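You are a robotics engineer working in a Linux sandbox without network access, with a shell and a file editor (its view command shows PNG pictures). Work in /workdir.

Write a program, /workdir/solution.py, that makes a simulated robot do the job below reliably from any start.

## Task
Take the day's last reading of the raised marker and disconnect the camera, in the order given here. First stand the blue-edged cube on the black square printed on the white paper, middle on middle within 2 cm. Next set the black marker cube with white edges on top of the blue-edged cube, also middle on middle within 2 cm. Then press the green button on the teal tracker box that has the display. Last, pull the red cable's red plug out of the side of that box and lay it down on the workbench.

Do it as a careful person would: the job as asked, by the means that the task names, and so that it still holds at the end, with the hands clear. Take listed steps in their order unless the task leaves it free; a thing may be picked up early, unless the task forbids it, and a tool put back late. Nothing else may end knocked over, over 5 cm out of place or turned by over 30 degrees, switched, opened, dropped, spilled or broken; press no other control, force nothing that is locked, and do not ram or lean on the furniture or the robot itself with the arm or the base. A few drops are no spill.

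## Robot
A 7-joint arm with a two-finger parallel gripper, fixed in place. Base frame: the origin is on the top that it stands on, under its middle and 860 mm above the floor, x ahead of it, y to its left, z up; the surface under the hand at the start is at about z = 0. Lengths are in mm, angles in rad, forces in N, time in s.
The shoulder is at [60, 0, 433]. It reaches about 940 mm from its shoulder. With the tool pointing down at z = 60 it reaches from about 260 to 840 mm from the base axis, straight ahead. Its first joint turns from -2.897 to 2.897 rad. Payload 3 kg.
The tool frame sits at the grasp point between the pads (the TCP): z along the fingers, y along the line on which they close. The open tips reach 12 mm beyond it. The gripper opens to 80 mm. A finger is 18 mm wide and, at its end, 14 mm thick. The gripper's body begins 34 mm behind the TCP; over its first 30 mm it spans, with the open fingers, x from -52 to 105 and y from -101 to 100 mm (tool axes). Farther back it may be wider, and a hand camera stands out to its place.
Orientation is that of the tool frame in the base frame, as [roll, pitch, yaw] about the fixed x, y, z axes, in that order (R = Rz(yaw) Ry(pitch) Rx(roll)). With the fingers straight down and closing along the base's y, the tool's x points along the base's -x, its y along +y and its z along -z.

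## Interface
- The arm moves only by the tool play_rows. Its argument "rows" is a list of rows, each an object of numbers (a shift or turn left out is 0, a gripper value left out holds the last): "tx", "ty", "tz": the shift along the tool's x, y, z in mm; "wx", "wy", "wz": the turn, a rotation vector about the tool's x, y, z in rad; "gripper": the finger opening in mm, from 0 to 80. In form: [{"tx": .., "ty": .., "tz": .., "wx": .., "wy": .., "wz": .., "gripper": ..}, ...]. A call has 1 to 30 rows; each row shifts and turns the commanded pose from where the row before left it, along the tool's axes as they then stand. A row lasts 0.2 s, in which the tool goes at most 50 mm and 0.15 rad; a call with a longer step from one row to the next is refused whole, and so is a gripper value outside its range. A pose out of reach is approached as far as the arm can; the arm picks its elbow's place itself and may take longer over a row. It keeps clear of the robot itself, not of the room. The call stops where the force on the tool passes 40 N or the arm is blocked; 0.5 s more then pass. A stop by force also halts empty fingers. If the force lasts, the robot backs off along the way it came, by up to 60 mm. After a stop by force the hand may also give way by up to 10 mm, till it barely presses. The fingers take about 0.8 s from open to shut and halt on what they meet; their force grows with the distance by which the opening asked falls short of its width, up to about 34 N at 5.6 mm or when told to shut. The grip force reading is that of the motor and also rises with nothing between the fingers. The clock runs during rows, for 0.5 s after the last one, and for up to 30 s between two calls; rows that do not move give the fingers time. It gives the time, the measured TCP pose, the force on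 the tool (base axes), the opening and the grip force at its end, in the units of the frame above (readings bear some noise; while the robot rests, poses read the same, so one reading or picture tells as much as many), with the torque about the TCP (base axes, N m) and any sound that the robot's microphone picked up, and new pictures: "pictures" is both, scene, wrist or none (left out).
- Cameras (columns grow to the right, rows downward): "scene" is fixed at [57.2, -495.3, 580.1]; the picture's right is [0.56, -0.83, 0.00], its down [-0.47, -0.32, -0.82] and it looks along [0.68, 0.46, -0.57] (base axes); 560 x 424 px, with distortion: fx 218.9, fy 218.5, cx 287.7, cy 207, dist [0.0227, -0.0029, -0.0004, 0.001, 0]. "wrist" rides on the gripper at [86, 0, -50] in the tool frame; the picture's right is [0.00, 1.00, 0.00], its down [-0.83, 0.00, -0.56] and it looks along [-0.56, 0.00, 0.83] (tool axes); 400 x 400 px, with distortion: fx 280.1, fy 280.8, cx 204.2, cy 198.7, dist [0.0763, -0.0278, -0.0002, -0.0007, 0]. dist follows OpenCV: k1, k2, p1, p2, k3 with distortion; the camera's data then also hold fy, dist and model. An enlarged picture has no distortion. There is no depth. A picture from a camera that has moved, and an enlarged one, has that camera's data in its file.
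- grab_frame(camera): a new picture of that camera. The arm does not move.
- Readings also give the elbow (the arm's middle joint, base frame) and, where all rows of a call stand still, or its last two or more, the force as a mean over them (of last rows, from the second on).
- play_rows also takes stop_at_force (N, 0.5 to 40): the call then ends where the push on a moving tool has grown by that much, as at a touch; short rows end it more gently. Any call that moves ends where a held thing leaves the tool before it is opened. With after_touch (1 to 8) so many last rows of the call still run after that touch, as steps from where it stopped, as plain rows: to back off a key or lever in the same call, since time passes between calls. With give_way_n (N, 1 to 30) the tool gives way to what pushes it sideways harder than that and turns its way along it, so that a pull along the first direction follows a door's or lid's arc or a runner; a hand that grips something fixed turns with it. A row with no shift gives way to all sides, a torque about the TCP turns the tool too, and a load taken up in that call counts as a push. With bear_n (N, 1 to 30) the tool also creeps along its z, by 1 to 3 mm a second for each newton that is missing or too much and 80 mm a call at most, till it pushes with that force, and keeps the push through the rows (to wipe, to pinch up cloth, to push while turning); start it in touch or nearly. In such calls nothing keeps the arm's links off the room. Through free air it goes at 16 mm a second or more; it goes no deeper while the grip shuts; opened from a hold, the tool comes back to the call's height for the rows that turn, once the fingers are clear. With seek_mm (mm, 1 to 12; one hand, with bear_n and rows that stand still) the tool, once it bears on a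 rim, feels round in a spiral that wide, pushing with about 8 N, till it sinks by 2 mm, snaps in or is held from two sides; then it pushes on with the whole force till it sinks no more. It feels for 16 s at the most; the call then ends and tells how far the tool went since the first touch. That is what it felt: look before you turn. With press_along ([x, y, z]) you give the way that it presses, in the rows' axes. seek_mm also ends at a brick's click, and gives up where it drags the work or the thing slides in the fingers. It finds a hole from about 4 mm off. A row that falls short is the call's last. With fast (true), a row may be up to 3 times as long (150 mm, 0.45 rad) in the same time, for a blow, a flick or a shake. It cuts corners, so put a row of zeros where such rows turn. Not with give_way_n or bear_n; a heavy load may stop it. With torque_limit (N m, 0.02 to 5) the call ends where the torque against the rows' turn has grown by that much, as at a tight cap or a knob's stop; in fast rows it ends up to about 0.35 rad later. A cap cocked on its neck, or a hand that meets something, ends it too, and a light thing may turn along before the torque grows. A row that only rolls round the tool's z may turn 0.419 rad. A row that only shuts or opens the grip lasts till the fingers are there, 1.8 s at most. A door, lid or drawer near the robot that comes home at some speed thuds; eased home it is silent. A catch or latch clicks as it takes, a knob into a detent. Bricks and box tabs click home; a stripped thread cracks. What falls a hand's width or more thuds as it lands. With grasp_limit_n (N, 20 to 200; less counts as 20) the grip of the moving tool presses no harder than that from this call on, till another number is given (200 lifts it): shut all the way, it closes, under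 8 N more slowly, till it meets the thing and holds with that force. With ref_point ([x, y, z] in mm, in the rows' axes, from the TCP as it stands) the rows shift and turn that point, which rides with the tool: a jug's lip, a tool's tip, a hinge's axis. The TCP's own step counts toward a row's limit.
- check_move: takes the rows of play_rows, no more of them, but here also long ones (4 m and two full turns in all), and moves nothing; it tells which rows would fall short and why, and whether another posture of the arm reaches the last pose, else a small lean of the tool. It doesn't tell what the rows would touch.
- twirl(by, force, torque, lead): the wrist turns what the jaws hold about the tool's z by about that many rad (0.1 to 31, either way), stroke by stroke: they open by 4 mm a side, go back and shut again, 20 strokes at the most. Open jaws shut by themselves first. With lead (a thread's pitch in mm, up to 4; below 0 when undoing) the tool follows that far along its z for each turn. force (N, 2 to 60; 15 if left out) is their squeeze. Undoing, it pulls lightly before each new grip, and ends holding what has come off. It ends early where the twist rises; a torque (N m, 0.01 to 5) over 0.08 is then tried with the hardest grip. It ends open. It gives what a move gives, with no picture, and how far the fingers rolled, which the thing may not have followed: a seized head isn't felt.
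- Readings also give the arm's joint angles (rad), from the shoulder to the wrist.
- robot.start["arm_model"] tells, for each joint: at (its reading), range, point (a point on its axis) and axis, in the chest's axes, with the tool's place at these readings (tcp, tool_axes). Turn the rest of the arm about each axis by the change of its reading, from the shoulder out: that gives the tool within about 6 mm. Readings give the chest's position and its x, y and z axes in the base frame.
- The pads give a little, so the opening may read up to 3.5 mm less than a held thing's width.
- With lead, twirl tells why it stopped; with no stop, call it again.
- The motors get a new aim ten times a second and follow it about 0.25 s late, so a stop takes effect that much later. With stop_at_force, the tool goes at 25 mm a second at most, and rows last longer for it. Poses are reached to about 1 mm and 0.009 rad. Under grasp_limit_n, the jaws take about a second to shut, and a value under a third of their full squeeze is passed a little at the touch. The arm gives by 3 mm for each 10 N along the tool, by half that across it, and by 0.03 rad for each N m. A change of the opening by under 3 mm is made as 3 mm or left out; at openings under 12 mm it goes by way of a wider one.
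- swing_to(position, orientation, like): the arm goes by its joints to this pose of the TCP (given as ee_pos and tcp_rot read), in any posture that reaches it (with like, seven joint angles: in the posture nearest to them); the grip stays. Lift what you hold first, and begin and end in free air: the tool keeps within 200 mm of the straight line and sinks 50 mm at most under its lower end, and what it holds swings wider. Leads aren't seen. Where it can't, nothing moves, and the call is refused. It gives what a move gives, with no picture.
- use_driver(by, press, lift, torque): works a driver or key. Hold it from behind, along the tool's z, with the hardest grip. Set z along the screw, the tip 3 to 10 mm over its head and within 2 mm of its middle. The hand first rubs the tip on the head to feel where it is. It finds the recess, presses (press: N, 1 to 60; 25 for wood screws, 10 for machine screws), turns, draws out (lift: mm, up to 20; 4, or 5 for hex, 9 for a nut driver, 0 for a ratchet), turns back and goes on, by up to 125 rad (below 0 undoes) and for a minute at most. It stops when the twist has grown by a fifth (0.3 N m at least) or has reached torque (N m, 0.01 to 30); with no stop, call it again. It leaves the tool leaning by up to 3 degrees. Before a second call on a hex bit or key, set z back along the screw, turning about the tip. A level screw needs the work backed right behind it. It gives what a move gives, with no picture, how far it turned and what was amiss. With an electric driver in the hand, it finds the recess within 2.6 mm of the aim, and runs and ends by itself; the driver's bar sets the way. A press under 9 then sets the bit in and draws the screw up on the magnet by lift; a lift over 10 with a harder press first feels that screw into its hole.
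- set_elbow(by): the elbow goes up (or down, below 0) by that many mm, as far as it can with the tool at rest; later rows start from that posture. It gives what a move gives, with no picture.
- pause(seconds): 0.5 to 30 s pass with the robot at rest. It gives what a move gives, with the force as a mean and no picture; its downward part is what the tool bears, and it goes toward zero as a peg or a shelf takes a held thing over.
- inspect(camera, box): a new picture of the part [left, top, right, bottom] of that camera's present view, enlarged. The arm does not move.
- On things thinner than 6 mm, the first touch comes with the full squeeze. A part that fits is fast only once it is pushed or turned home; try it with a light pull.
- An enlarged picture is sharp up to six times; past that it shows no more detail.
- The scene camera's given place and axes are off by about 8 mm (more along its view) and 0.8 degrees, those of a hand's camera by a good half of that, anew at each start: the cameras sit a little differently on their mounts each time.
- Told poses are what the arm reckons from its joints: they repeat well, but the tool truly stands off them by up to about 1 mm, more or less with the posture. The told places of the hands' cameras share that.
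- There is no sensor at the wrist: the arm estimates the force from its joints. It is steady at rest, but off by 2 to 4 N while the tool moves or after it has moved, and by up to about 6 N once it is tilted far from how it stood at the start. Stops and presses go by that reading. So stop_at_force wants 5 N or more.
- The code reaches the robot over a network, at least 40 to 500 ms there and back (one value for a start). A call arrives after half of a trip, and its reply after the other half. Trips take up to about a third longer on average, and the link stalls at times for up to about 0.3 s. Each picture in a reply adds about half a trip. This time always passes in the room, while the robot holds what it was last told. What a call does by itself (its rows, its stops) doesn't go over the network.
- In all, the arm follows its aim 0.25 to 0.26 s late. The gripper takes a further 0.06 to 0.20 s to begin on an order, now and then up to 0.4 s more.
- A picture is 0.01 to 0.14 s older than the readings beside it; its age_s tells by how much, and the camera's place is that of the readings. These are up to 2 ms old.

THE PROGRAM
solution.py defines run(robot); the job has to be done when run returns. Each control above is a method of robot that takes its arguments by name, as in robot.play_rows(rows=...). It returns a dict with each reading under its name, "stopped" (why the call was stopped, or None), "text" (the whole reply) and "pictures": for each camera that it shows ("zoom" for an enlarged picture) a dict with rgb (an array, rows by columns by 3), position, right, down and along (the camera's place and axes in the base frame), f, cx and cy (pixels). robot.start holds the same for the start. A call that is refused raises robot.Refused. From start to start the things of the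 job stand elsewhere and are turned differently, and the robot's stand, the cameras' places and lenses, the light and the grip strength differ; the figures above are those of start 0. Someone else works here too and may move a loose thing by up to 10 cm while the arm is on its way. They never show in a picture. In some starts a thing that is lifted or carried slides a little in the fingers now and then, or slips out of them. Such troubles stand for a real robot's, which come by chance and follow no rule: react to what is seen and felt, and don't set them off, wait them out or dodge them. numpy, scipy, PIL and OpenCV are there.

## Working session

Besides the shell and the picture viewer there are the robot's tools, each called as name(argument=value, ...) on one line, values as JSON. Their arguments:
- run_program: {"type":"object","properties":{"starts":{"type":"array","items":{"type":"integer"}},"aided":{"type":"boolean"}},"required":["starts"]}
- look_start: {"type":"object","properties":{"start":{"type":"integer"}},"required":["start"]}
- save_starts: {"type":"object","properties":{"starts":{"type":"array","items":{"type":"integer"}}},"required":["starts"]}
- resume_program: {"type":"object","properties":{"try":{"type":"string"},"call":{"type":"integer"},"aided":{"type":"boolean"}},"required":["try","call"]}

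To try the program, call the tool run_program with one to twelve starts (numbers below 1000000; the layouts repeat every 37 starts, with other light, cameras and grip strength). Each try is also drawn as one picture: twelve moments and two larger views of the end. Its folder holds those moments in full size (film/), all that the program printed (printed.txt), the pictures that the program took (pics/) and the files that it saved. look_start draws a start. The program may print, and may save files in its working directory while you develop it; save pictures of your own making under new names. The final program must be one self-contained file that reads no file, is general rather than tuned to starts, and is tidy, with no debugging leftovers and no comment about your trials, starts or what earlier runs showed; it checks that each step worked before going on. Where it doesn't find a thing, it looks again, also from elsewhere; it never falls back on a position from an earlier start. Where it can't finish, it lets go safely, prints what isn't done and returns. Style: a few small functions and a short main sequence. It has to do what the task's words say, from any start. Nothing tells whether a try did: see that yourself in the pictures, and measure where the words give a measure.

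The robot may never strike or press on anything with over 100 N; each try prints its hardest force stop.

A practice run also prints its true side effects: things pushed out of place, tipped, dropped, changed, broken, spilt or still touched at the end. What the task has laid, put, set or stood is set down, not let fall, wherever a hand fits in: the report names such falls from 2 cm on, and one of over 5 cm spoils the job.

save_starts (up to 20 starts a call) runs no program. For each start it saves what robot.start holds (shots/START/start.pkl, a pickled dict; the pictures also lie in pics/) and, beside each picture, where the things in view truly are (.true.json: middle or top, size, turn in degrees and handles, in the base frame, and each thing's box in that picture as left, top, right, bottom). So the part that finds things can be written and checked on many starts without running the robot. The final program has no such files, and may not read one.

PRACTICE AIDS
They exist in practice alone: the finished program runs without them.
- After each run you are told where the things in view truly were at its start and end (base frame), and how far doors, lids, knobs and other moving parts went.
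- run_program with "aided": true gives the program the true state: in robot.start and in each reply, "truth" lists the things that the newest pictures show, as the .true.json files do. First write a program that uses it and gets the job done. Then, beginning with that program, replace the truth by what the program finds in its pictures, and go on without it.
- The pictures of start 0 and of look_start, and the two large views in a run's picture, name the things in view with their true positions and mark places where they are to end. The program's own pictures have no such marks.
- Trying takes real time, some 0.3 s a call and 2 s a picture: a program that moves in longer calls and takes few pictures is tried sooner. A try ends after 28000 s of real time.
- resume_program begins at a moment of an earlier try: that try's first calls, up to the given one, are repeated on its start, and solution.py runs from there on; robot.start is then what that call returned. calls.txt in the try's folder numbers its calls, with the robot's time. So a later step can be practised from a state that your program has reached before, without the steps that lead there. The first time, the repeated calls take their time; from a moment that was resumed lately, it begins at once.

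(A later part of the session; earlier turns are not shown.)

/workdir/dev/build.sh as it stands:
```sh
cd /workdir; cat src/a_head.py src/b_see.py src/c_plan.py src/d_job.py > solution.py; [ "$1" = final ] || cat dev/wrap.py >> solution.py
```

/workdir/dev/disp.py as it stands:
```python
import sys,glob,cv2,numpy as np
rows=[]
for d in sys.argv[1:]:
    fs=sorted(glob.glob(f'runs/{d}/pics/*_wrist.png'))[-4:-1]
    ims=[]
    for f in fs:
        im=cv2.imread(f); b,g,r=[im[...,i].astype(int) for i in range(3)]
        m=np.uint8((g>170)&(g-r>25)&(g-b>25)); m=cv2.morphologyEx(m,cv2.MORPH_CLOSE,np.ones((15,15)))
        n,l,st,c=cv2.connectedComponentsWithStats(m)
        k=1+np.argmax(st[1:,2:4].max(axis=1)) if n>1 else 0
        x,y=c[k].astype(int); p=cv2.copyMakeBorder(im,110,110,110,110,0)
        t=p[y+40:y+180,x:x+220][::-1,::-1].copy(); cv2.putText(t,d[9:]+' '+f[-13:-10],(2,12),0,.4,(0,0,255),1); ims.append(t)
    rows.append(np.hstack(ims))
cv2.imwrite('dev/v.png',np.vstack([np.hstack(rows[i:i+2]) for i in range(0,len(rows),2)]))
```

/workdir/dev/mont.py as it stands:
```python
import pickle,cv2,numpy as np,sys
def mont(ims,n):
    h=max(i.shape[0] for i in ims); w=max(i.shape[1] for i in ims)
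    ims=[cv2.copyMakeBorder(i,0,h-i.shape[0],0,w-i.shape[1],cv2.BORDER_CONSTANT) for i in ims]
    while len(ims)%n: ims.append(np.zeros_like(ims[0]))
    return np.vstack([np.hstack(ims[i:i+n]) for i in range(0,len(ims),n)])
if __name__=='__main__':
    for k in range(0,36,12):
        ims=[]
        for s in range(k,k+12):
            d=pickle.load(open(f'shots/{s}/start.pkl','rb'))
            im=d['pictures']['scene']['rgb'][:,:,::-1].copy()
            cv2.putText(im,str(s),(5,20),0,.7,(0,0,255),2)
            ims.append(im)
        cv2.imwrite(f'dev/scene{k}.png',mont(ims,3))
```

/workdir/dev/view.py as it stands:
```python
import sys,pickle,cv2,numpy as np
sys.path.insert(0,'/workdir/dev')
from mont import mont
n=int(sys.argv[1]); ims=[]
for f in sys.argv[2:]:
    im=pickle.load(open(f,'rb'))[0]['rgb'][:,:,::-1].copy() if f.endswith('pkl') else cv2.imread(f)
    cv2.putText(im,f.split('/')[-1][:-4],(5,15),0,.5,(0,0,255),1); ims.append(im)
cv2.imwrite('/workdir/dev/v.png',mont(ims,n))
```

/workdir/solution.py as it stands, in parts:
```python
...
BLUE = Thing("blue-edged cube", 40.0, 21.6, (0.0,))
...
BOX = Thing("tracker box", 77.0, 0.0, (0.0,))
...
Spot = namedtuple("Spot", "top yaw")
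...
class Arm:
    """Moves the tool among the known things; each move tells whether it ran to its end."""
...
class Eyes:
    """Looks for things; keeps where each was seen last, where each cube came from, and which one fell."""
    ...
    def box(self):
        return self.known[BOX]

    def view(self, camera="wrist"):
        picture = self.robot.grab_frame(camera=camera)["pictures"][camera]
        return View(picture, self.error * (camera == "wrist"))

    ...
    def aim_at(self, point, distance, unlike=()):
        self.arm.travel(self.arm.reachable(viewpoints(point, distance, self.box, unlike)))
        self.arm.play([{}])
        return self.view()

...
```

resume_program(try="031_start1035", call=1)

```text
start 1035: the program ran to its end; ended at 226 s after 197 calls; force stops 0; side effects: none; picture: runs/032_start1035/film.png
truly, at the start (base frame, mm): test cube middle [380.0, -181.0, 20.0], turned -161.0 degrees; printed target top [742.0, -182.0, 0.0], turned -45.0 degrees; marker cube middle [457.0, -407.0, 25.0], turned 48.0 degrees; camera plug middle [442.0, 287.0, 30.0], turned 45.0 degrees
truly, at the end (base frame, mm): test cube middle [741.0, -184.0, 20.0], turned 43.0 degrees; printed target top [740.0, -183.0, 0.0], turned -44.0 degrees; marker cube middle [738.0, -183.0, 65.0], turned 44.0 degrees; camera plug middle [448.0, 246.0, 11.0], turned 51.0 degrees; paper sheet middle [689.0, -128.0, 0.0], its own corners [[515.0, -101.0, 0.0], [707.0, -304.0, 1.0], [864.0, -155.0, 0.0], [671.0, 48.0, 1.0]], 100% lying open; lens cover middle [676.0, 170.0, 292.0], turned to 170.0 degrees (shut 0.0, open 170.0); camera cable middle [775.0, 130.0, 61.0]; sensor plug middle [1001.0, -258.0, 6.0], turned 81.0 degrees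; focus ring middle [671.0, 224.0, 273.0], turned to 60.0 degrees (shut 0.0, open 120.0)
truly, parts that move: capture button slides from 0 (shut) to 3 (open) mm: -0 at the start, -0 to -0 on the way, -0 at the end; mode dial turns from 0 (shut) to 60 (open) degrees: 0 at the start, 0 to 0 on the way, 0 at the end; tracker power switch turns from -7 (shut) to 7 (open) degrees: 7 at the start, 7 to 7 on the way, 7 at the end; clear button slides from 0 (shut) to 3 (open) mm: -0 at the start, -0 to -0 on the way, -0 at the end; lens cover turns from 0 (shut) to 170 (open) degrees: 170 at the start, 170 to 170 on the way, 170 at the end; focus ring turns from 0 (shut) to 120 (open) degrees: 60 at the start, 60 to 60 on the way, 60 at the end
pick blue-edged cube True
pick marker cube True
pick blue-edged cube True
pick marker cube True
pics 72 cpu 8 {'post': (11, 182), 'box': (12, 181), 'stand': (132, 169)} | #169 heard click; #182 heard pop
```

```bash
cd /workdir && sh dev/build.sh; cat >> solution.py <<'EOF'

# practice-only: the blue cube is mis-seen once before its grasp; later it is not recognised at all
_ft = find_tag; _state = {'picks': 0, 'tries': 0}; _pk = pick
def find_tag(view, thing):
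    r = _ft(view, thing)
    if r and thing is BLUE and _state['tries'] == 1 and view.at[2] > 240: r = (Spot(r[0].top + [70, -60, 0], r[0].yaw), r[1])
    if thing is BLUE and _state['picks'] >= 2: r = None
    return r
def pick(*a):
    _state['tries'] += 1
    r = _pk(*a); _state['picks'] += bool(r); print('pick', a[2].name, bool(r)); return r
EOF
```

```text
(no output)
```

resume_program(try="031_start846", call=1)

```text
start 846: the program ran to its end; ended at 310 s after 580 calls; force stops 0; side effects: none; picture: runs/033_start846/film.png
truly, at the start (base frame, mm): test cube middle [473.0, 112.0, 20.0], turned -166.0 degrees; printed target top [196.0, -246.0, 0.0], turned 180.0 degrees; marker cube middle [357.0, 143.0, 25.0], turned 139.0 degrees; capture button middle [840.0, -336.0, 76.0], slid to -0.0 (shut 0.0, open 3.0); camera plug middle [740.0, -365.0, 30.0], turned -90.0 degrees; lens cover middle [491.0, -448.0, 292.0], turned to 170.0 degrees (shut 0.0, open 170.0); focus ring middle [533.0, -483.0, 273.0], turned to 60.0 degrees (shut 0.0, open 120.0)
truly, at the end (base frame, mm): test cube middle [197.0, -246.0, 20.0], turned 88.0 degrees; printed target top [196.0, -246.0, 0.0], turned 180.0 degrees; marker cube middle [357.0, 143.0, 25.0], turned -130.0 degrees; test cube middle [735.0, 49.0, 30.0], turned -155.0 degrees; paper sheet middle [271.0, -250.0, 0.0], its own corners [[414.0, -146.0, 0.0], [135.0, -137.0, 1.0], [128.0, -353.0, 0.0], [407.0, -362.0, 1.0]], 100% lying open; test cube middle [715.0, -81.0, 20.0], turned -168.0 degrees
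truly, parts that move: capture button slides from 0 (shut) to 3 (open) mm: -0 at the start, -0 to -0 on the way, -0 at the end; lens cover turns from 0 (shut) to 170 (open) degrees: 170 at the start, 170 to 170 on the way, 170 at the end; focus ring turns from 0 (shut) to 120 (open) degrees: 60 at the start, 60 to 60 on the way, 60 at the end
pick blue-edged cube False
pick blue-edged cube True
pick marker cube True
Not done: stack cubes, press button, unplug, check stack - the blue-edged cube is nowhere to be seen
pics 503 cpu 25 {'post': (102, 54), 'box': (329, 40), 'stand': (36, 61)} |
```

```bash
cd /workdir && sh dev/build.sh final && cp solution.py old/final_v1.py && grep -n -E "open\(|print\(|#" solution.py | cut -c1-150; python3 -c "
import random; r=random.Random(20261224); s=[r.randrange(2000,1000000) for _ in range(24)]; print(s[:12],[x%37 for x in s[:12]]); print(s[12:],[x%37 for x in s[12:]])"
```

```text
15:# Things with a black square on them: their height, that square's side, what they may stand on.
22:# The middle of a thing's top and its turn. For the box: the green button, with x toward the plug.
43:SIGHT_LINE = np.array([-0.454, 0.0, 0.891])  # passes what the fingers hold
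73:# ---------------------------------------------------------------- pictures
161:# ---------------------------------------------------------------- recognition
315:# ---------------------------------------------------------------- planning
323:# The hand's outline in the tool's axes: body, camera and wrist; then the fingers.
330:# Blocks to keep clear of, as lower and upper corner: the robot's own stand and column, in the base
331:# frame; the tracker's other controls, its case, display and camera post, in the box's axes.
518:# ---------------------------------------------------------------- arm
579:# ---------------------------------------------------------------- looking
692:# ---------------------------------------------------------------- steps
895:        print("Not done:", ", ".join(step.__name__.replace("_", " ") for step in steps), "-", trouble)
[122071, 413754, 899981, 797310, 519685, 633147, 543356, 291091, 34227, 330099, 901843, 715960] [8, 20, 30, 34, 20, 3, 11, 12, 2, 22, 5, 10]
[779609, 545231, 179966, 5939, 591332, 910886, 2015, 217054, 88554, 914031, 243976, 758801] [19, 36, 35, 19, 35, 20, 17, 12, 13, 20, 35, 5]
```

run_program(starts=[122071,413754,899981,797310,519685,633147,543356,291091,34227,330099,901843,715960])

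```text
start 122071: the program ran to its end; ended at 137 s after 126 calls; force stops 0; side effects: none; picture: runs/034_start122071/film.png
truly, at the start (base frame, mm): test cube middle [400.0, -302.0, 20.0], turned 73.0 degrees; printed target top [777.0, -217.0, 0.0], turned -45.0 degrees; marker cube middle [663.0, -445.0, 25.0], turned 64.0 degrees; camera plug middle [477.0, 252.0, 30.0], turned 45.0 degrees
truly, at the end (base frame, mm): test cube middle [778.0, -217.0, 20.0], turned -47.0 degrees; printed target top [777.0, -217.0, 0.0], turned -45.0 degrees; marker cube middle [777.0, -217.0, 65.0], turned 43.0 degrees; camera plug middle [482.0, 210.0, 11.0], turned 52.0 degrees; paper sheet middle [727.0, -161.0, 0.0], its own corners [[553.0, -133.0, 0.0], [743.0, -337.0, 1.0], [901.0, -190.0, 0.0], [711.0, 14.0, 1.0]], 100% lying open; lens cover middle [712.0, 135.0, 292.0], turned to 170.0 degrees (shut 0.0, open 170.0); camera cable middle [810.0, 95.0, 61.0]; focus ring middle [707.0, 189.0, 273.0], turned to 60.0 degrees (shut 0.0, open 120.0); sensor plug middle [1037.0, -293.0, 6.0], turned 81.0 degrees
truly, parts that move: capture button slides from 0 (shut) to 3 (open) mm: -0 at the start, -0 to -0 on the way, -0 at the end; lens cover turns from 0 (shut) to 170 (open) degrees: 170 at the start, 170 to 170 on the way, 170 at the end; focus ring turns from 0 (shut) to 120 (open) degrees: 60 at the start, 60 to 60 on the way, 60 at the end; mode dial turns from 0 (shut) to 60 (open) degrees: 0 at the start, 0 to 0 on the way, 0 at the end; tracker power switch turns from -7 (shut) to 7 (open) degrees: 7 at the start, 7 to 7 on the way, 7 at the end; clear button slides from 0 (shut) to 3 (open) mm: -0 at the start, -0 to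 -0 on the way, -0 at the end

start 413754: the program ran to its end; ended at 139 s after 123 calls; force stops 0; side effects: none; picture: runs/034_start413754/film.png
truly, at the start (base frame, mm): test cube middle [403.0, -319.0, 20.0], turned -4.0 degrees; printed target top [742.0, -182.0, 0.0], turned -45.0 degrees; marker cube middle [272.0, -153.0, 25.0], turned -161.0 degrees; capture button middle [351.0, 337.0, 76.0], slid to -0.0 (shut 0.0, open 3.0); camera plug middle [441.0, 287.0, 30.0], turned 45.0 degrees; paper sheet middle [692.0, -126.0, 0.0], its own corners [[518.0, -98.0, 0.0], [708.0, -302.0, 1.0], [866.0, -155.0, 0.0], [675.0, 49.0, 1.0]], 100% lying open; test cube middle [317.0, 178.0, 20.0], turned -33.0 degrees; camera cable middle [759.0, 132.0, 63.0]; test cube middle [211.0, 100.0, 30.0], turned -20.0 degrees
truly, at the end (base frame, mm): test cube middle [743.0, -182.0, 20.0], turned 43.0 degrees; printed target top [743.0, -183.0, 0.0], turned -45.0 degrees; marker cube middle [742.0, -182.0, 65.0], turned -47.0 degrees; capture button middle [351.0, 337.0, 76.0], slid to -0.0 (shut 0.0, open 3.0); camera plug middle [447.0, 246.0, 11.0], turned 50.0 degrees; paper sheet middle [693.0, -127.0, 0.0], its own corners [[519.0, -99.0, 0.0], [710.0, -303.0, 1.0], [867.0, -156.0, 0.0], [677.0, 48.0, 1.0]], 100% lying open; lens cover middle [676.0, 170.0, 292.0], turned to 170.0 degrees (shut 0.0, open 170.0); camera cable middle [774.0, 130.0, 61.0]; sensor plug middle [1001.0, -258.0, 6.0], turned 81.0 degrees; focus ring middle [671.0, 224.0, 273.0], turned to 60.0 degrees (shut 0.0, open 120.0)
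truly, parts that move: capture button slides from 0 (shut) to 3 (open) mm: -0 at the start, -0 to -0 on the way, -0 at the end; mode dial turns from 0 (shut) to 60 (open) degrees: 0 at the start, 0 to 0 on the way, 0 at the end; clear button slides from 0 (shut) to 3 (open) mm: -0 at the start, -0 to -0 on the way, -0 at the end; tracker power switch turns from -7 (shut) to 7 (open) degrees: 7 at the start, 7 to 7 on the way, 7 at the end; lens cover turns from 0 (shut) to 170 (open) degrees: 170 at the start, 170 to 170 on the way, 170 at the end; focus ring turns from 0 (shut) to 120 (open) degrees: 60 at the start, 60 to 60 on the way, 60 at the end

start 899981: the program ran to its end; ended at 167 s after 119 calls; force stops 0; side effects: none; picture: runs/034_start899981/film.png
truly, at the start (base frame, mm): test cube middle [417.0, -168.0, 20.0], turned -144.0 degrees; printed target top [742.0, -182.0, 0.0], turned -45.0 degrees; marker cube middle [406.0, -359.0, 25.0], turned 119.0 degrees; camera plug middle [441.0, 287.0, 30.0], turned 45.0 degrees; test cube middle [310.0, 2.0, 30.0], turned -20.0 degrees
truly, at the end (base frame, mm): test cube middle [743.0, -183.0, 21.0], turned -137.0 degrees; printed target top [742.0, -182.0, 0.0], turned -45.0 degrees; marker cube middle [741.0, -183.0, 66.0], turned 132.0 degrees; camera plug middle [446.0, 246.0, 11.0], turned 51.0 degrees; paper sheet middle [692.0, -127.0, 0.0], its own corners [[518.0, -98.0, 0.0], [708.0, -302.0, 1.0], [866.0, -156.0, 0.0], [676.0, 49.0, 1.0]], 100% lying open; lens cover middle [676.0, 170.0, 292.0], turned to 170.0 degrees (shut 0.0, open 170.0); camera cable middle [774.0, 130.0, 61.0]; sensor plug middle [1001.0, -258.0, 6.0], turned 81.0 degrees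; focus ring middle [671.0, 224.0, 273.0], turned to 60.0 degrees (shut 0.0, open 120.0)
truly, parts that move: capture button slides from 0 (shut) to 3 (open) mm: -0 at the start, -0 to -0 on the way, -0 at the end; mode dial turns from 0 (shut) to 60 (open) degrees: 0 at the start, 0 to 0 on the way, 0 at the end; tracker power switch turns from -7 (shut) to 7 (open) degrees: 7 at the start, 7 to 7 on the way, 7 at the end; clear button slides from 0 (shut) to 3 (open) mm: -0 at the start, -0 to -0 on the way, -0 at the end; lens cover turns from 0 (shut) to 170 (open) degrees: 170 at the start, 170 to 170 on the way, 170 at the end; focus ring turns from 0 (shut) to 120 (open) degrees: 60 at the start, 60 to 60 on the way, 60 at the end

start 797310: the program ran to its end; ended at 148 s after 128 calls; force stops 0; side effects: none; picture: runs/034_start797310/film.png
truly, at the start (base frame, mm): test cube middle [281.0, -179.0, 20.0], turned -105.0 degrees; printed target top [742.0, -182.0, 0.0], turned -45.0 degrees; marker cube middle [390.0, -431.0, 25.0], turned -33.0 degrees; camera plug middle [441.0, 287.0, 30.0], turned 45.0 degrees
truly, at the end (base frame, mm): test cube middle [743.0, -183.0, 20.0], turned -166.0 degrees; printed target top [743.0, -182.0, 0.0], turned -45.0 degrees; marker cube middle [741.0, -182.0, 65.0], turned 104.0 degrees; camera plug middle [448.0, 246.0, 11.0], turned 51.0 degrees; paper sheet middle [693.0, -127.0, 0.0], its own corners [[518.0, -99.0, 0.0], [709.0, -302.0, 1.0], [867.0, -155.0, 0.0], [676.0, 49.0, 1.0]], 100% lying open; lens cover middle [676.0, 170.0, 292.0], turned to 170.0 degrees (shut 0.0, open 170.0); camera cable middle [775.0, 130.0, 61.0]; sensor plug middle [1001.0, -258.0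, 6.0], turned 81.0 degrees; focus ring middle [671.0, 224.0, 273.0], turned to 60.0 degrees (shut 0.0, open 120.0)
truly, parts that move: capture button slides from 0 (shut) to 3 (open) mm: -0 at the start, -0 to -0 on the way, -0 at the end; lens cover turns from 0 (shut) to 170 (open) degrees: 170 at the start, 170 to 170 on the way, 170 at the end; focus ring turns from 0 (shut) to 120 (open) degrees: 60 at the start, 60 to 60 on the way, 60 at the end; mode dial turns from 0 (shut) to 60 (open) degrees: 0 at the start, 0 to 0 on the way, 0 at the end; tracker power switch turns from -7 (shut) to 7 (open) degrees: 7 at the start, 7 to 7 on the way, 7 at the end; clear button slides from 0 (shut) to 3 (open) mm: -0 at the start, -0 to -0 on the way, -0 at the end

start 519685: the program ran to its end; ended at 202 s after 122 calls; force stops 0; side effects: none; picture: runs/034_start519685/film.png
truly, at the start (base frame, mm): test cube middle [403.0, -319.0, 20.0], turned -4.0 degrees; printed target top [742.0, -182.0, 0.0], turned -45.0 degrees; marker cube middle [272.0, -153.0, 25.0], turned -161.0 degrees; capture button middle [351.0, 337.0, 76.0], slid to -0.0 (shut 0.0, open 3.0); camera plug middle [441.0, 287.0, 30.0], turned 45.0 degrees; paper sheet middle [692.0, -126.0, 0.0], its own corners [[518.0, -98.0, 0.0], [708.0, -302.0, 1.0], [866.0, -155.0, 0.0], [675.0, 49.0, 1.0]], 100% lying open; test cube middle [317.0, 178.0, 20.0], turned -33.0 degrees
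truly, at the end (base frame, mm): test cube middle [744.0, -182.0, 20.0], turned 43.0 degrees; printed target top [742.0, -182.0, 0.0], turned -45.0 degrees; marker cube middle [743.0, -181.0, 65.0], turned -47.0 degrees; capture button middle [351.0, 337.0, 76.0], slid to -0.0 (shut 0.0, open 3.0); camera plug middle [449.0, 248.0, 11.0], turned 50.0 degrees; paper sheet middle [692.0, -127.0, 0.0], its own corners [[517.0, -98.0, 0.0], [708.0, -302.0, 1.0], [866.0, -155.0, 0.0], [675.0, 49.0, 1.0]], 100% lying open; lens cover middle [676.0, 170.0, 292.0], turned to 170.0 degrees (shut 0.0, open 170.0); sensor plug middle [1001.0, -258.0, 6.0], turned 81.0 degrees; camera cable middle [775.0, 131.0, 60.0]; focus ring middle [671.0, 224.0, 273.0], turned to 60.0 degrees (shut 0.0, open 120.0)
truly, parts that move: capture button slides from 0 (shut) to 3 (open) mm: -0 at the start, -0 to -0 on the way, -0 at the end; clear button slides from 0 (shut) to 3 (open) mm: -0 at the start, -0 to -0 on the way, -0 at the end; mode dial turns from 0 (shut) to 60 (open) degrees: 0 at the start, 0 to 0 on the way, 0 at the end; tracker power switch turns from -7 (shut) to 7 (open) degrees: 7 at the start, 7 to 7 on the way, 7 at the end; lens cover turns from 0 (shut) to 170 (open) degrees: 170 at the start, 170 to 170 on the way, 170 at the end; focus ring turns from 0 (shut) to 120 (open) degrees: 60 at the start, 60 to 60 on the way, 60 at the end

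start 633147: the program ran to its end; ended at 185 s after 127 calls; force stops 0; side effects: none; picture: runs/034_start633147/film.png
truly, at the start (base frame, mm): test cube middle [476.0, 193.0, 20.0], turned -162.0 degrees; printed target top [196.0, -246.0, 0.0], turned 180.0 degrees; marker cube middle [250.0, 239.0, 25.0], turned 27.0 degrees; camera plug middle [740.0, -365.0, 30.0], turned -90.0 degrees
truly, at the end (base frame, mm): test cube middle [196.0, -246.0, 20.0], turned 178.0 degrees; printed target top [198.0, -247.0, 0.0], turned -180.0 degrees; marker cube middle [195.0, -245.0, 65.0], turned -93.0 degrees; camera plug middle [707.0, -338.0, 11.0], turned -84.0 degrees; paper sheet middle [272.0, -251.0, 0.0], its own corners [[416.0, -148.0, 0.0], [136.0, -138.0, 1.0], [129.0, -354.0, 0.0], [408.0, -364.0, 1.0]], 100% lying open; lens cover middle [491.0, -448.0, 292.0], turned to 170.0 degrees (shut 0.0, open 170.0); camera cable middle [394.0, -489.0, 61.0]; focus ring middle [533.0, -483.0, 273.0], turned to 60.0 degrees (shut 0.0, open 120.0)
truly, parts that move: capture button slides from 0 (shut) to 3 (open) mm: -0 at the start, -0 to -0 on the way, -0 at the end; lens cover turns from 0 (shut) to 170 (open) degrees: 170 at the start, 170 to 170 on the way, 170 at the end; focus ring turns from 0 (shut) to 120 (open) degrees: 60 at the start, 60 to 60 on the way, 60 at the end; mode dial turns from 0 (shut) to 60 (open) degrees: 0 at the start, 0 to 0 on the way, 0 at the end; clear button slides from 0 (shut) to 3 (open) mm: -0 at the start, -0 to -0 on the way, -0 at the end; tracker power switch turns from -7 (shut) to 7 (open) degrees: 7 at the start, 7 to 7 on the way, 7 at the end

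start 543356: the program ran to its end; ended at 167 s after 129 calls; force stops 0; side effects: none; picture: runs/034_start543356/film.png
truly, at the start (base frame, mm): test cube middle [425.0, -353.0, 20.0], turned -40.0 degrees; printed target top [777.0, -217.0, 0.0], turned -45.0 degrees; marker cube middle [572.0, -562.0, 25.0], turned -118.0 degrees; capture button middle [386.0, 301.0, 76.0], slid to -0.0 (shut 0.0, open 3.0); camera plug middle [477.0, 252.0, 30.0], turned 45.0 degrees; clear button middle [417.0, 270.0, 76.0], slid to -0.0 (shut 0.0, open 3.0); focus ring middle [707.0, 189.0, 273.0], turned to 60.0 degrees (shut 0.0, open 120.0); lens cover middle [712.0, 135.0, 292.0], turned to 170.0 degrees (shut 0.0, open 170.0); mode dial middle [347.0, 339.0, 84.0], turned to 0.0 degrees (shut 0.0, open 60.0); test cube middle [424.0, 71.0, 20.0], turned -33.0 degrees; square peg middle [232.0, 270.0, 30.0], turned -40.0 degrees; test cube middle [318.0, -7.0, 30.0], turned -20.0 degrees; calibration board middle [216.0, 110.0, 9.0], turned -41.0 degrees; square peg middle [187.0, 315.0, 30.0], turned -45.0 degrees; tracker plug middle [264.0, 547.0, 99.0], turned -45.0 degrees; square peg middle [147.0, 355.0, 30.0], turned -50.0 degrees
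truly, at the end (base frame, mm): test cube middle [778.0, -218.0, 20.0], turned -137.0 degrees; printed target top [778.0, -217.0, 0.0], turned -45.0 degrees; marker cube middle [779.0, -220.0, 65.0], turned -136.0 degrees; camera plug middle [481.0, 210.0, 11.0], turned 51.0 degrees; paper sheet middle [728.0, -162.0, 0.0], its own corners [[554.0, -134.0, 0.0], [744.0, -338.0, 1.0], [902.0, -190.0, 0.0], [711.0, 14.0, 1.0]], 100% lying open; lens cover middle [712.0, 135.0, 292.0], turned to 170.0 degrees (shut 0.0, open 170.0); camera cable middle [809.0, 95.0, 61.0]; focus ring middle [707.0, 189.0, 273.0], turned to 60.0 degrees (shut 0.0, open 120.0); sensor plug middle [1037.0, -293.0, 6.0], turned 81.0 degrees
truly, parts that move: capture button slides from 0 (shut) to 3 (open) mm: -0 at the start, -0 to -0 on the way, -0 at the end; clear button slides from 0 (shut) to 3 (open) mm: -0 at the start, -0 to -0 on the way, -0 at the end; focus ring turns from 0 (shut) to 120 (open) degrees: 60 at the start, 60 to 60 on the way, 60 at the end; lens cover turns from 0 (shut) to 170 (open) degrees: 170 at the start, 170 to 170 on the way, 170 at the end; mode dial turns from 0 (shut) to 60 (open) degrees: 0 at the start, 0 to 0 on the way, 0 at the end; tracker power switch turns from -7 (shut) to 7 (open) degrees: 7 at the start, 7 to 7 on the way, 7 at the end

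start 291091: the program ran to its end; ended at 151 s after 121 calls; force stops 0; side effects: none; picture: runs/034_start291091/film.png
truly, at the start (base frame, mm): test cube middle [337.0, -52.0, 20.0], turned 125.0 degrees; printed target top [742.0, -182.0, 0.0], turned -45.0 degrees; marker cube middle [417.0, -409.0, 25.0], turned -118.0 degrees; capture button middle [351.0, 337.0, 76.0], slid to -0.0 (shut 0.0, open 3.0); camera plug middle [441.0, 287.0, 30.0], turned 45.0 degrees; focus ring middle [671.0, 224.0, 273.0], turned to 60.0 degrees (shut 0.0, open 120.0); lens cover middle [676.0, 170.0, 292.0], turned to 170.0 degrees (shut 0.0, open 170.0); clear button middle [382.0, 306.0, 76.0], slid to -0.0 (shut 0.0, open 3.0); mode dial middle [312.0, 375.0, 84.0], turned to 0.0 degrees (shut 0.0, open 60.0); test cube middle [387.0, 108.0, 20.0], turned -33.0 degrees; tracker power switch middle [277.0, 410.0, 81.0], turned to 7.0 degrees (shut -7.0, open 7.0); test cube middle [281.0, 30.0, 30.0], turned -20.0 degrees; square peg middle [194.0, 308.0, 30.0], turned -40.0 degrees
truly, at the end (base frame, mm): test cube middle [741.0, -182.0, 20.0], turned -137.0 degrees; printed target top [739.0, -181.0, 0.0], turned -46.0 degrees; marker cube middle [740.0, -180.0, 65.0], turned -137.0 degrees; camera plug middle [446.0, 245.0, 11.0], turned 52.0 degrees; paper sheet middle [690.0, -125.0, 0.0], its own corners [[516.0, -95.0, 0.0], [704.0, -301.0, 1.0], [864.0, -156.0, 0.0], [676.0, 51.0, 1.0]], 100% lying open; lens cover middle [676.0, 170.0, 292.0], turned to 170.0 degrees (shut 0.0, open 170.0); camera cable middle [774.0, 130.0, 61.0]; sensor plug middle [1001.0, -258.0, 6.0], turned 81.0 degrees; focus ring middle [671.0,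 224.0, 273.0], turned to 60.0 degrees (shut 0.0, open 120.0)
truly, parts that move: capture button slides from 0 (shut) to 3 (open) mm: -0 at the start, -0 to -0 on the way, -0 at the end; focus ring turns from 0 (shut) to 120 (open) degrees: 60 at the start, 60 to 60 on the way, 60 at the end; lens cover turns from 0 (shut) to 170 (open) degrees: 170 at the start, 170 to 170 on the way, 170 at the end; clear button slides from 0 (shut) to 3 (open) mm: -0 at the start, -0 to -0 on the way, -0 at the end; mode dial turns from 0 (shut) to 60 (open) degrees: 0 at the start, 0 to 0 on the way, 0 at the end; tracker power switch turns from -7 (shut) to 7 (open) degrees: 7 at the start, 7 to 7 on the way, 7 at the end

start 34227: the program ran to its end; ended at 142 s after 125 calls; force stops 0; side effects: none; picture: runs/034_start34227/film.png
truly, at the start (base frame, mm): test cube middle [580.0, -314.0, 20.0], turned 122.0 degrees; printed target top [777.0, -217.0, 0.0], turned -45.0 degrees; marker cube middle [389.0, -393.0, 25.0], turned 13.0 degrees; camera plug middle [477.0, 252.0, 30.0], turned 45.0 degrees; test cube middle [362.0, -51.0, 30.0], turned -20.0 degrees; test cube middle [468.0, 27.0, 20.0], turned -33.0 degrees
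truly, at the end (base frame, mm): test cube middle [779.0, -218.0, 20.0], turned 43.0 degrees; printed target top [777.0, -217.0, 0.0], turned -45.0 degrees; marker cube middle [778.0, -217.0, 65.0], turned 133.0 degrees; camera plug middle [484.0, 211.0, 11.0], turned 51.0 degrees; paper sheet middle [727.0, -162.0, 0.0], its own corners [[553.0, -134.0, 0.0], [744.0, -337.0, 1.0], [902.0, -190.0, 0.0], [711.0, 14.0, 1.0]], 100% lying open; lens cover middle [712.0, 135.0, 292.0], turned to 170.0 degrees (shut 0.0, open 170.0); camera cable middle [810.0, 95.0, 61.0]; focus ring middle [707.0, 189.0, 273.0], turned to 60.0 degrees (shut 0.0, open 120.0); sensor plug middle [1037.0, -293.0, 6.0], turned 81.0 degrees; test cube middle [468.0, 27.0, 20.0], turned -33.0 degrees
truly, parts that move: capture button slides from 0 (shut) to 3 (open) mm: -0 at the start, -0 to -0 on the way, -0 at the end; mode dial turns from 0 (shut) to 60 (open) degrees: 0 at the start, 0 to 0 on the way, 0 at the end; tracker power switch turns from -7 (shut) to 7 (open) degrees: 7 at the start, 7 to 7 on the way, 7 at the end; clear button slides from 0 (shut) to 3 (open) mm: -0 at the start, -0 to -0 on the way, -0 at the end; lens cover turns from 0 (shut) to 170 (open) degrees: 170 at the start, 170 to 170 on the way, 170 at the end; focus ring turns from 0 (shut) to 120 (open) degrees: 60 at the start, 60 to 60 on the way, 60 at the end

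start 330099: the program ran to its end; ended at 144 s after 122 calls; force stops 0; side effects: none; picture: runs/034_start330099/film.png
truly, at the start (base frame, mm): test cube middle [337.0, 332.0, 20.0], turned -83.0 degrees; printed target top [313.0, -176.0, 0.0], turned -135.0 degrees; marker cube middle [446.0, 258.0, 25.0], turned -147.0 degrees; camera plug middle [782.0, 124.0, 30.0], turned -45.0 degrees; lens cover middle [665.0, -111.0, 292.0], turned to 170.0 degrees (shut 0.0, open 170.0); focus ring middle [719.0, -105.0, 273.0], turned to 60.0 degrees (shut 0.0, open 120.0); paper sheet middle [368.0, -126.0, 0.0], its own corners [[397.0, 48.0, 0.0], [193.0, -142.0, 1.0], [340.0, -300.0, 0.0], [544.0, -110.0, 1.0]], 100% lying open; camera cable middle [627.0, -193.0, 63.0]
truly, at the end (base frame, mm): test cube middle [312.0, -177.0, 20.0], turned -137.0 degrees; printed target top [313.0, -176.0, 0.0], turned -135.0 degrees; marker cube middle [312.0, -176.0, 65.0], turned 134.0 degrees; camera plug middle [741.0, 118.0, 11.0], turned -39.0 degrees; paper sheet middle [368.0, -126.0, 0.0], its own corners [[396.0, 48.0, 0.0], [192.0, -143.0, 1.0], [340.0, -300.0, 0.0], [544.0, -110.0, 1.0]], 100% lying open; lens cover middle [665.0, -111.0, 292.0], turned to 170.0 degrees (shut 0.0, open 170.0); camera cable middle [625.0, -209.0, 61.0]; sensor plug middle [237.0, -435.0, 6.0], turned -9.0 degrees; focus ring middle [719.0, -105.0, 273.0], turned to 60.0 degrees (shut 0.0, open 120.0)
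truly, parts that move: lens cover turns from 0 (shut) to 170 (open) degrees: 170 at the start, 170 to 170 on the way, 170 at the end; focus ring turns from 0 (shut) to 120 (open) degrees: 60 at the start, 60 to 60 on the way, 60 at the end; capture button slides from 0 (shut) to 3 (open) mm: -0 at the start, -0 to -0 on the way, -0 at the end; mode dial turns from 0 (shut) to 60 (open) degrees: 0 at the start, 0 to 0 on the way, 0 at the end; tracker power switch turns from -7 (shut) to 7 (open) degrees: 7 at the start, 7 to 7 on the way, 7 at the end; clear button slides from 0 (shut) to 3 (open) mm: -0 at the start, -0 to -0 on the way, -0 at the end

start 901843: the program ran to its end; ended at 185 s after 132 calls; force stops 0; side effects: none; picture: runs/034_start901843/film.png
truly, at the start (base frame, mm): test cube middle [264.0, 595.0, 20.0], turned 168.0 degrees; printed target top [242.0, 107.0, 0.0], turned -135.0 degrees; marker cube middle [37.0, 461.0, 25.0], turned -63.0 degrees; capture button middle [761.0, 498.0, 76.0], slid to -0.0 (shut 0.0, open 3.0); camera plug middle [711.0, 407.0, 30.0], turned -45.0 degrees; lens cover middle [594.0, 172.0, 292.0], turned to 170.0 degrees (shut 0.0, open 170.0); focus ring middle [648.0, 177.0, 273.0], turned to 60.0 degrees (shut 0.0, open 120.0); camera cable middle [556.0, 90.0, 63.0]; paper sheet middle [298.0, 157.0, 0.0], its own corners [[326.0, 331.0, 0.0], [122.0, 140.0, 1.0], [269.0, -17.0, 0.0], [473.0, 173.0, 1.0]], 100% lying open
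truly, at the end (base frame, mm): test cube middle [242.0, 107.0, 20.0], turned 118.0 degrees; printed target top [242.0, 107.0, 0.0], turned -135.0 degrees; marker cube middle [241.0, 106.0, 65.0], turned -152.0 degrees; capture button middle [761.0, 498.0, 76.0], slid to -0.0 (shut 0.0, open 3.0); camera plug middle [671.0, 402.0, 11.0], turned -39.0 degrees; paper sheet middle [297.0, 157.0, 0.0], its own corners [[325.0, 331.0, 0.0], [121.0, 140.0, 1.0], [269.0, -18.0, 0.0], [473.0, 173.0, 1.0]], 100% lying open; lens cover middle [594.0, 172.0, 292.0], turned to 170.0 degrees (shut 0.0, open 170.0); camera cable middle [554.0, 75.0, 61.0]; focus ring middle [648.0, 177.0, 273.0], turned to 60.0 degrees (shut 0.0, open 120.0); sensor plug middle [166.0, -153.0, 6.0], turned -9.0 degrees
truly, parts that move: capture button slides from 0 (shut) to 3 (open) mm: -0 at the start, -0 to -0 on the way, -0 at the end; lens cover turns from 0 (shut) to 170 (open) degrees: 170 at the start, 170 to 170 on the way, 170 at the end; focus ring turns from 0 (shut) to 120 (open) degrees: 60 at the start, 60 to 60 on the way, 60 at the end; clear button slides from 0 (shut) to 3 (open) mm: -0 at the start, -0 to -0 on the way, -0 at the end; mode dial turns from 0 (shut) to 60 (open) degrees: 0 at the start, 0 to 0 on the way, 0 at the end; tracker power switch turns from -7 (shut) to 7 (open) degrees: 7 at the start, 7 to 7 on the way, 7 at the end

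start 715960: the program ran to its end; ended at 180 s after 128 calls; force stops 0; side effects: none; picture: runs/034_start715960/film.png
truly, at the start (base frame, mm): test cube middle [438.0, 109.0, 20.0], turned -111.0 degrees; printed target top [753.0, 396.0, 0.0], turned 0.0 degrees; marker cube middle [863.0, 17.0, 25.0], turned -167.0 degrees; capture button middle [110.0, 486.0, 76.0], slid to -0.0 (shut 0.0, open 3.0); camera plug middle [209.0, 515.0, 30.0], turned 90.0 degrees
truly, at the end (base frame, mm): test cube middle [754.0, 397.0, 20.0], turned 103.0 degrees; printed target top [753.0, 396.0, 0.0], turned 0.0 degrees; marker cube middle [752.0, 396.0, 65.0], turned -166.0 degrees; capture button middle [110.0, 486.0, 76.0], slid to -0.0 (shut 0.0, open 3.0); camera plug middle [241.0, 493.0, 11.0], turned 96.0 degrees; paper sheet middle [679.0, 400.0, 0.0], its own corners [[535.0, 298.0, 0.0], [815.0, 287.0, 1.0], [823.0, 503.0, 0.0], [544.0, 513.0, 1.0]], 100% lying open; lens cover middle [458.0, 598.0, 292.0], turned to 170.0 degrees (shut 0.0, open 170.0); camera cable middle [555.0, 640.0, 61.0]; focus ring middle [416.0, 633.0, 273.0], turned to 60.0 degrees (shut 0.0, open 120.0); sensor plug middle [990.0, 526.0, 6.0], turned 126.0 degrees
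truly, parts that move: capture button slides from 0 (shut) to 3 (open) mm: -0 at the start, -0 to -0 on the way, -0 at the end; lens cover turns from 0 (shut) to 170 (open) degrees: 170 at the start, 170 to 170 on the way, 170 at the end; focus ring turns from 0 (shut) to 120 (open) degrees: 60 at the start, 60 to 60 on the way, 60 at the end; mode dial turns from 0 (shut) to 60 (open) degrees: 0 at the start, 0 to 0 on the way, 0 at the end; clear button slides from 0 (shut) to 3 (open) mm: -0 at the start, -0 to -0 on the way, -0 at the end; tracker power switch turns from -7 (shut) to 7 (open) degrees: 7 at the start, 7 to 7 on the way, 7 at the end
```

```bash
cd /workdir && cat runs/034_*/printed.txt | head; python3 dev/disp.py $(for s in 122071 413754 899981 797310 519685 633147 543356 291091 34227 330099 901843 715960; do echo 034_start$s; done)
```

```text
(no output)
```

View /workdir/dev/v.png

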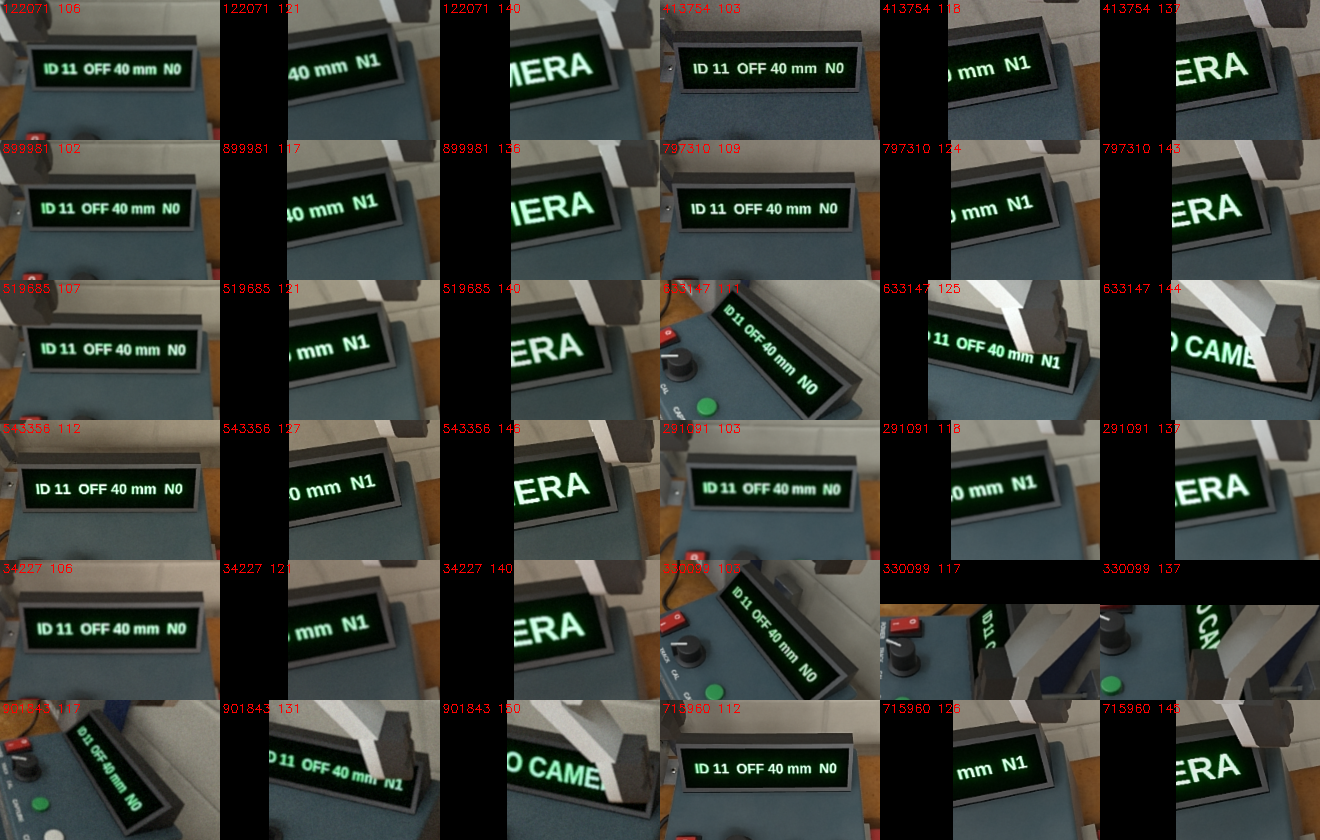

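```bash
cd /workdir && sed -n 86,104p runs/034_start330099/calls.txt | tr '\n' ';'; ls runs/034_start330099/pics | grep png | tail -8 | tr '\n' ' '; ls runs/034_start330099/film
```

```text
86 96.0 s play_rows;87 96.8 s play_rows;88 97.0 s grab_frame;89 97.3 s inspect;90 98.8 s play_rows;91 99.2 s check_move;92 101.6 s play_rows;93 103.0 s play_rows;94 106.8 s play_rows;95 107.8 s play_rows;96 109.0 s play_rows;97 109.3 s check_move;98 112.0 s play_rows;99 112.8 s play_rows;100 112.9 s grab_frame;101 113.1 s inspect;102 115.6 s play_rows;103 116.9 s play_rows;104 118.7 s play_rows;103_wrist.png 104_zoom.png 117_wrist.png 118_zoom.png 137_wrist.png 138_zoom.png 143_wrist.png 144_zoom.png 00_0s.png
01_7s.png
02_20s.png
03_40s.png
04_51s.png
05_62s.png
06_76s.png
07_87s.png
08_102s.png
09_122s.png
10_136s.png
11_144s.png
```

```bash
cd /workdir && cp old/final_v1.py solution.py && cat >> solution.py <<'EOF'

def run(robot):
    known = {BOX: Spot(np.array([832.0, 215.0, 77.0]), np.radians(-135))}
    arm = Arm(robot, known); eyes = Eyes(robot, arm, known)
    eyes.aim_at(eyes.box.top, 270.0)
EOF
```

```text
(no output)
```

resume_program(try="034_start330099", call=95)

```text
start 330099: the program ran to its end; ended at 112 s after 4 calls; force stops 0; side effects: none; picture: runs/035_start330099/film.png
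truly, at the start (base frame, mm): test cube middle [337.0, 332.0, 20.0], turned -83.0 degrees; printed target top [313.0, -176.0, 0.0], turned -135.0 degrees; marker cube middle [446.0, 258.0, 25.0], turned -147.0 degrees; camera plug middle [782.0, 124.0, 30.0], turned -45.0 degrees; lens cover middle [665.0, -111.0, 292.0], turned to 170.0 degrees (shut 0.0, open 170.0); focus ring middle [719.0, -105.0, 273.0], turned to 60.0 degrees (shut 0.0, open 120.0); paper sheet middle [368.0, -126.0, 0.0], its own corners [[397.0, 48.0, 0.0], [193.0, -142.0, 1.0], [340.0, -300.0, 0.0], [544.0, -110.0, 1.0]], 100% lying open; camera cable middle [627.0, -193.0, 63.0]
truly, at the end (base frame, mm): test cube middle [312.0, -177.0, 20.0], turned -137.0 degrees; printed target top [313.0, -176.0, 0.0], turned -135.0 degrees; marker cube middle [312.0, -176.0, 65.0], turned 134.0 degrees; capture button middle [832.0, 215.0, 76.0], slid to -0.0 (shut 0.0, open 3.0); camera plug middle [782.0, 124.0, 30.0], turned -45.0 degrees; clear button middle [800.0, 184.0, 76.0], slid to -0.0 (shut 0.0, open 3.0); mode dial middle [870.0, 254.0, 84.0], turned to 0.0 degrees (shut 0.0, open 60.0); tracker power switch middle [905.0, 289.0, 81.0], turned to 7.0 degrees (shut -7.0, open 7.0); test cube middle [669.0, 245.0, 20.0], turned -123.0 degrees; focus ring middle [719.0, -105.0, 273.0], turned to 60.0 degrees (shut 0.0, open 120.0); square peg middle [868.0, 437.0, 30.0], turned -130.0 degrees; lens cover middle [665.0, -111.0, 292.0], turned to 170.0 degrees (shut 0.0, open 170.0); test cube middle [591.0, 351.0, 30.0], turned -110.0 degrees; tracker plug middle [1077.0, 337.0, 99.0], turned -135.0 degrees; tracker cord middle [1021.0, 331.0, 20.0]; calibration board middle [708.0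, 453.0, 9.0], turned -131.0 degrees
truly, parts that move: lens cover turns from 0 (shut) to 170 (open) degrees: 170 at the start, 170 to 170 on the way, 170 at the end; focus ring turns from 0 (shut) to 120 (open) degrees: 60 at the start, 60 to 60 on the way, 60 at the end; clear button slides from 0 (shut) to 3 (open) mm: -0 at the start, -0 to -0 on the way, -0 at the end; mode dial turns from 0 (shut) to 60 (open) degrees: 0 at the start, 0 to 0 on the way, 0 at the end; tracker power switch turns from -7 (shut) to 7 (open) degrees: 7 at the start, 7 to 7 on the way, 7 at the end; capture button slides from 0 (shut) to 3 (open) mm: -0 at the start, -0 to -0 on the way, -0 at the end
```

```bash
cd /workdir && cp old/final_v1.py solution.py && cmp solution.py runs/034_start330099/solution.py && echo "final restored, identical to the tested file"; python3 dev/view.py 1 $(ls runs/035_start330099/pics/*_wrist.png | tail -1)
```

```text
final restored, identical to the tested file
```

View /workdir/dev/v.png

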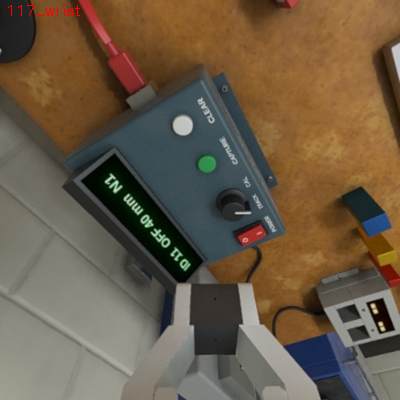

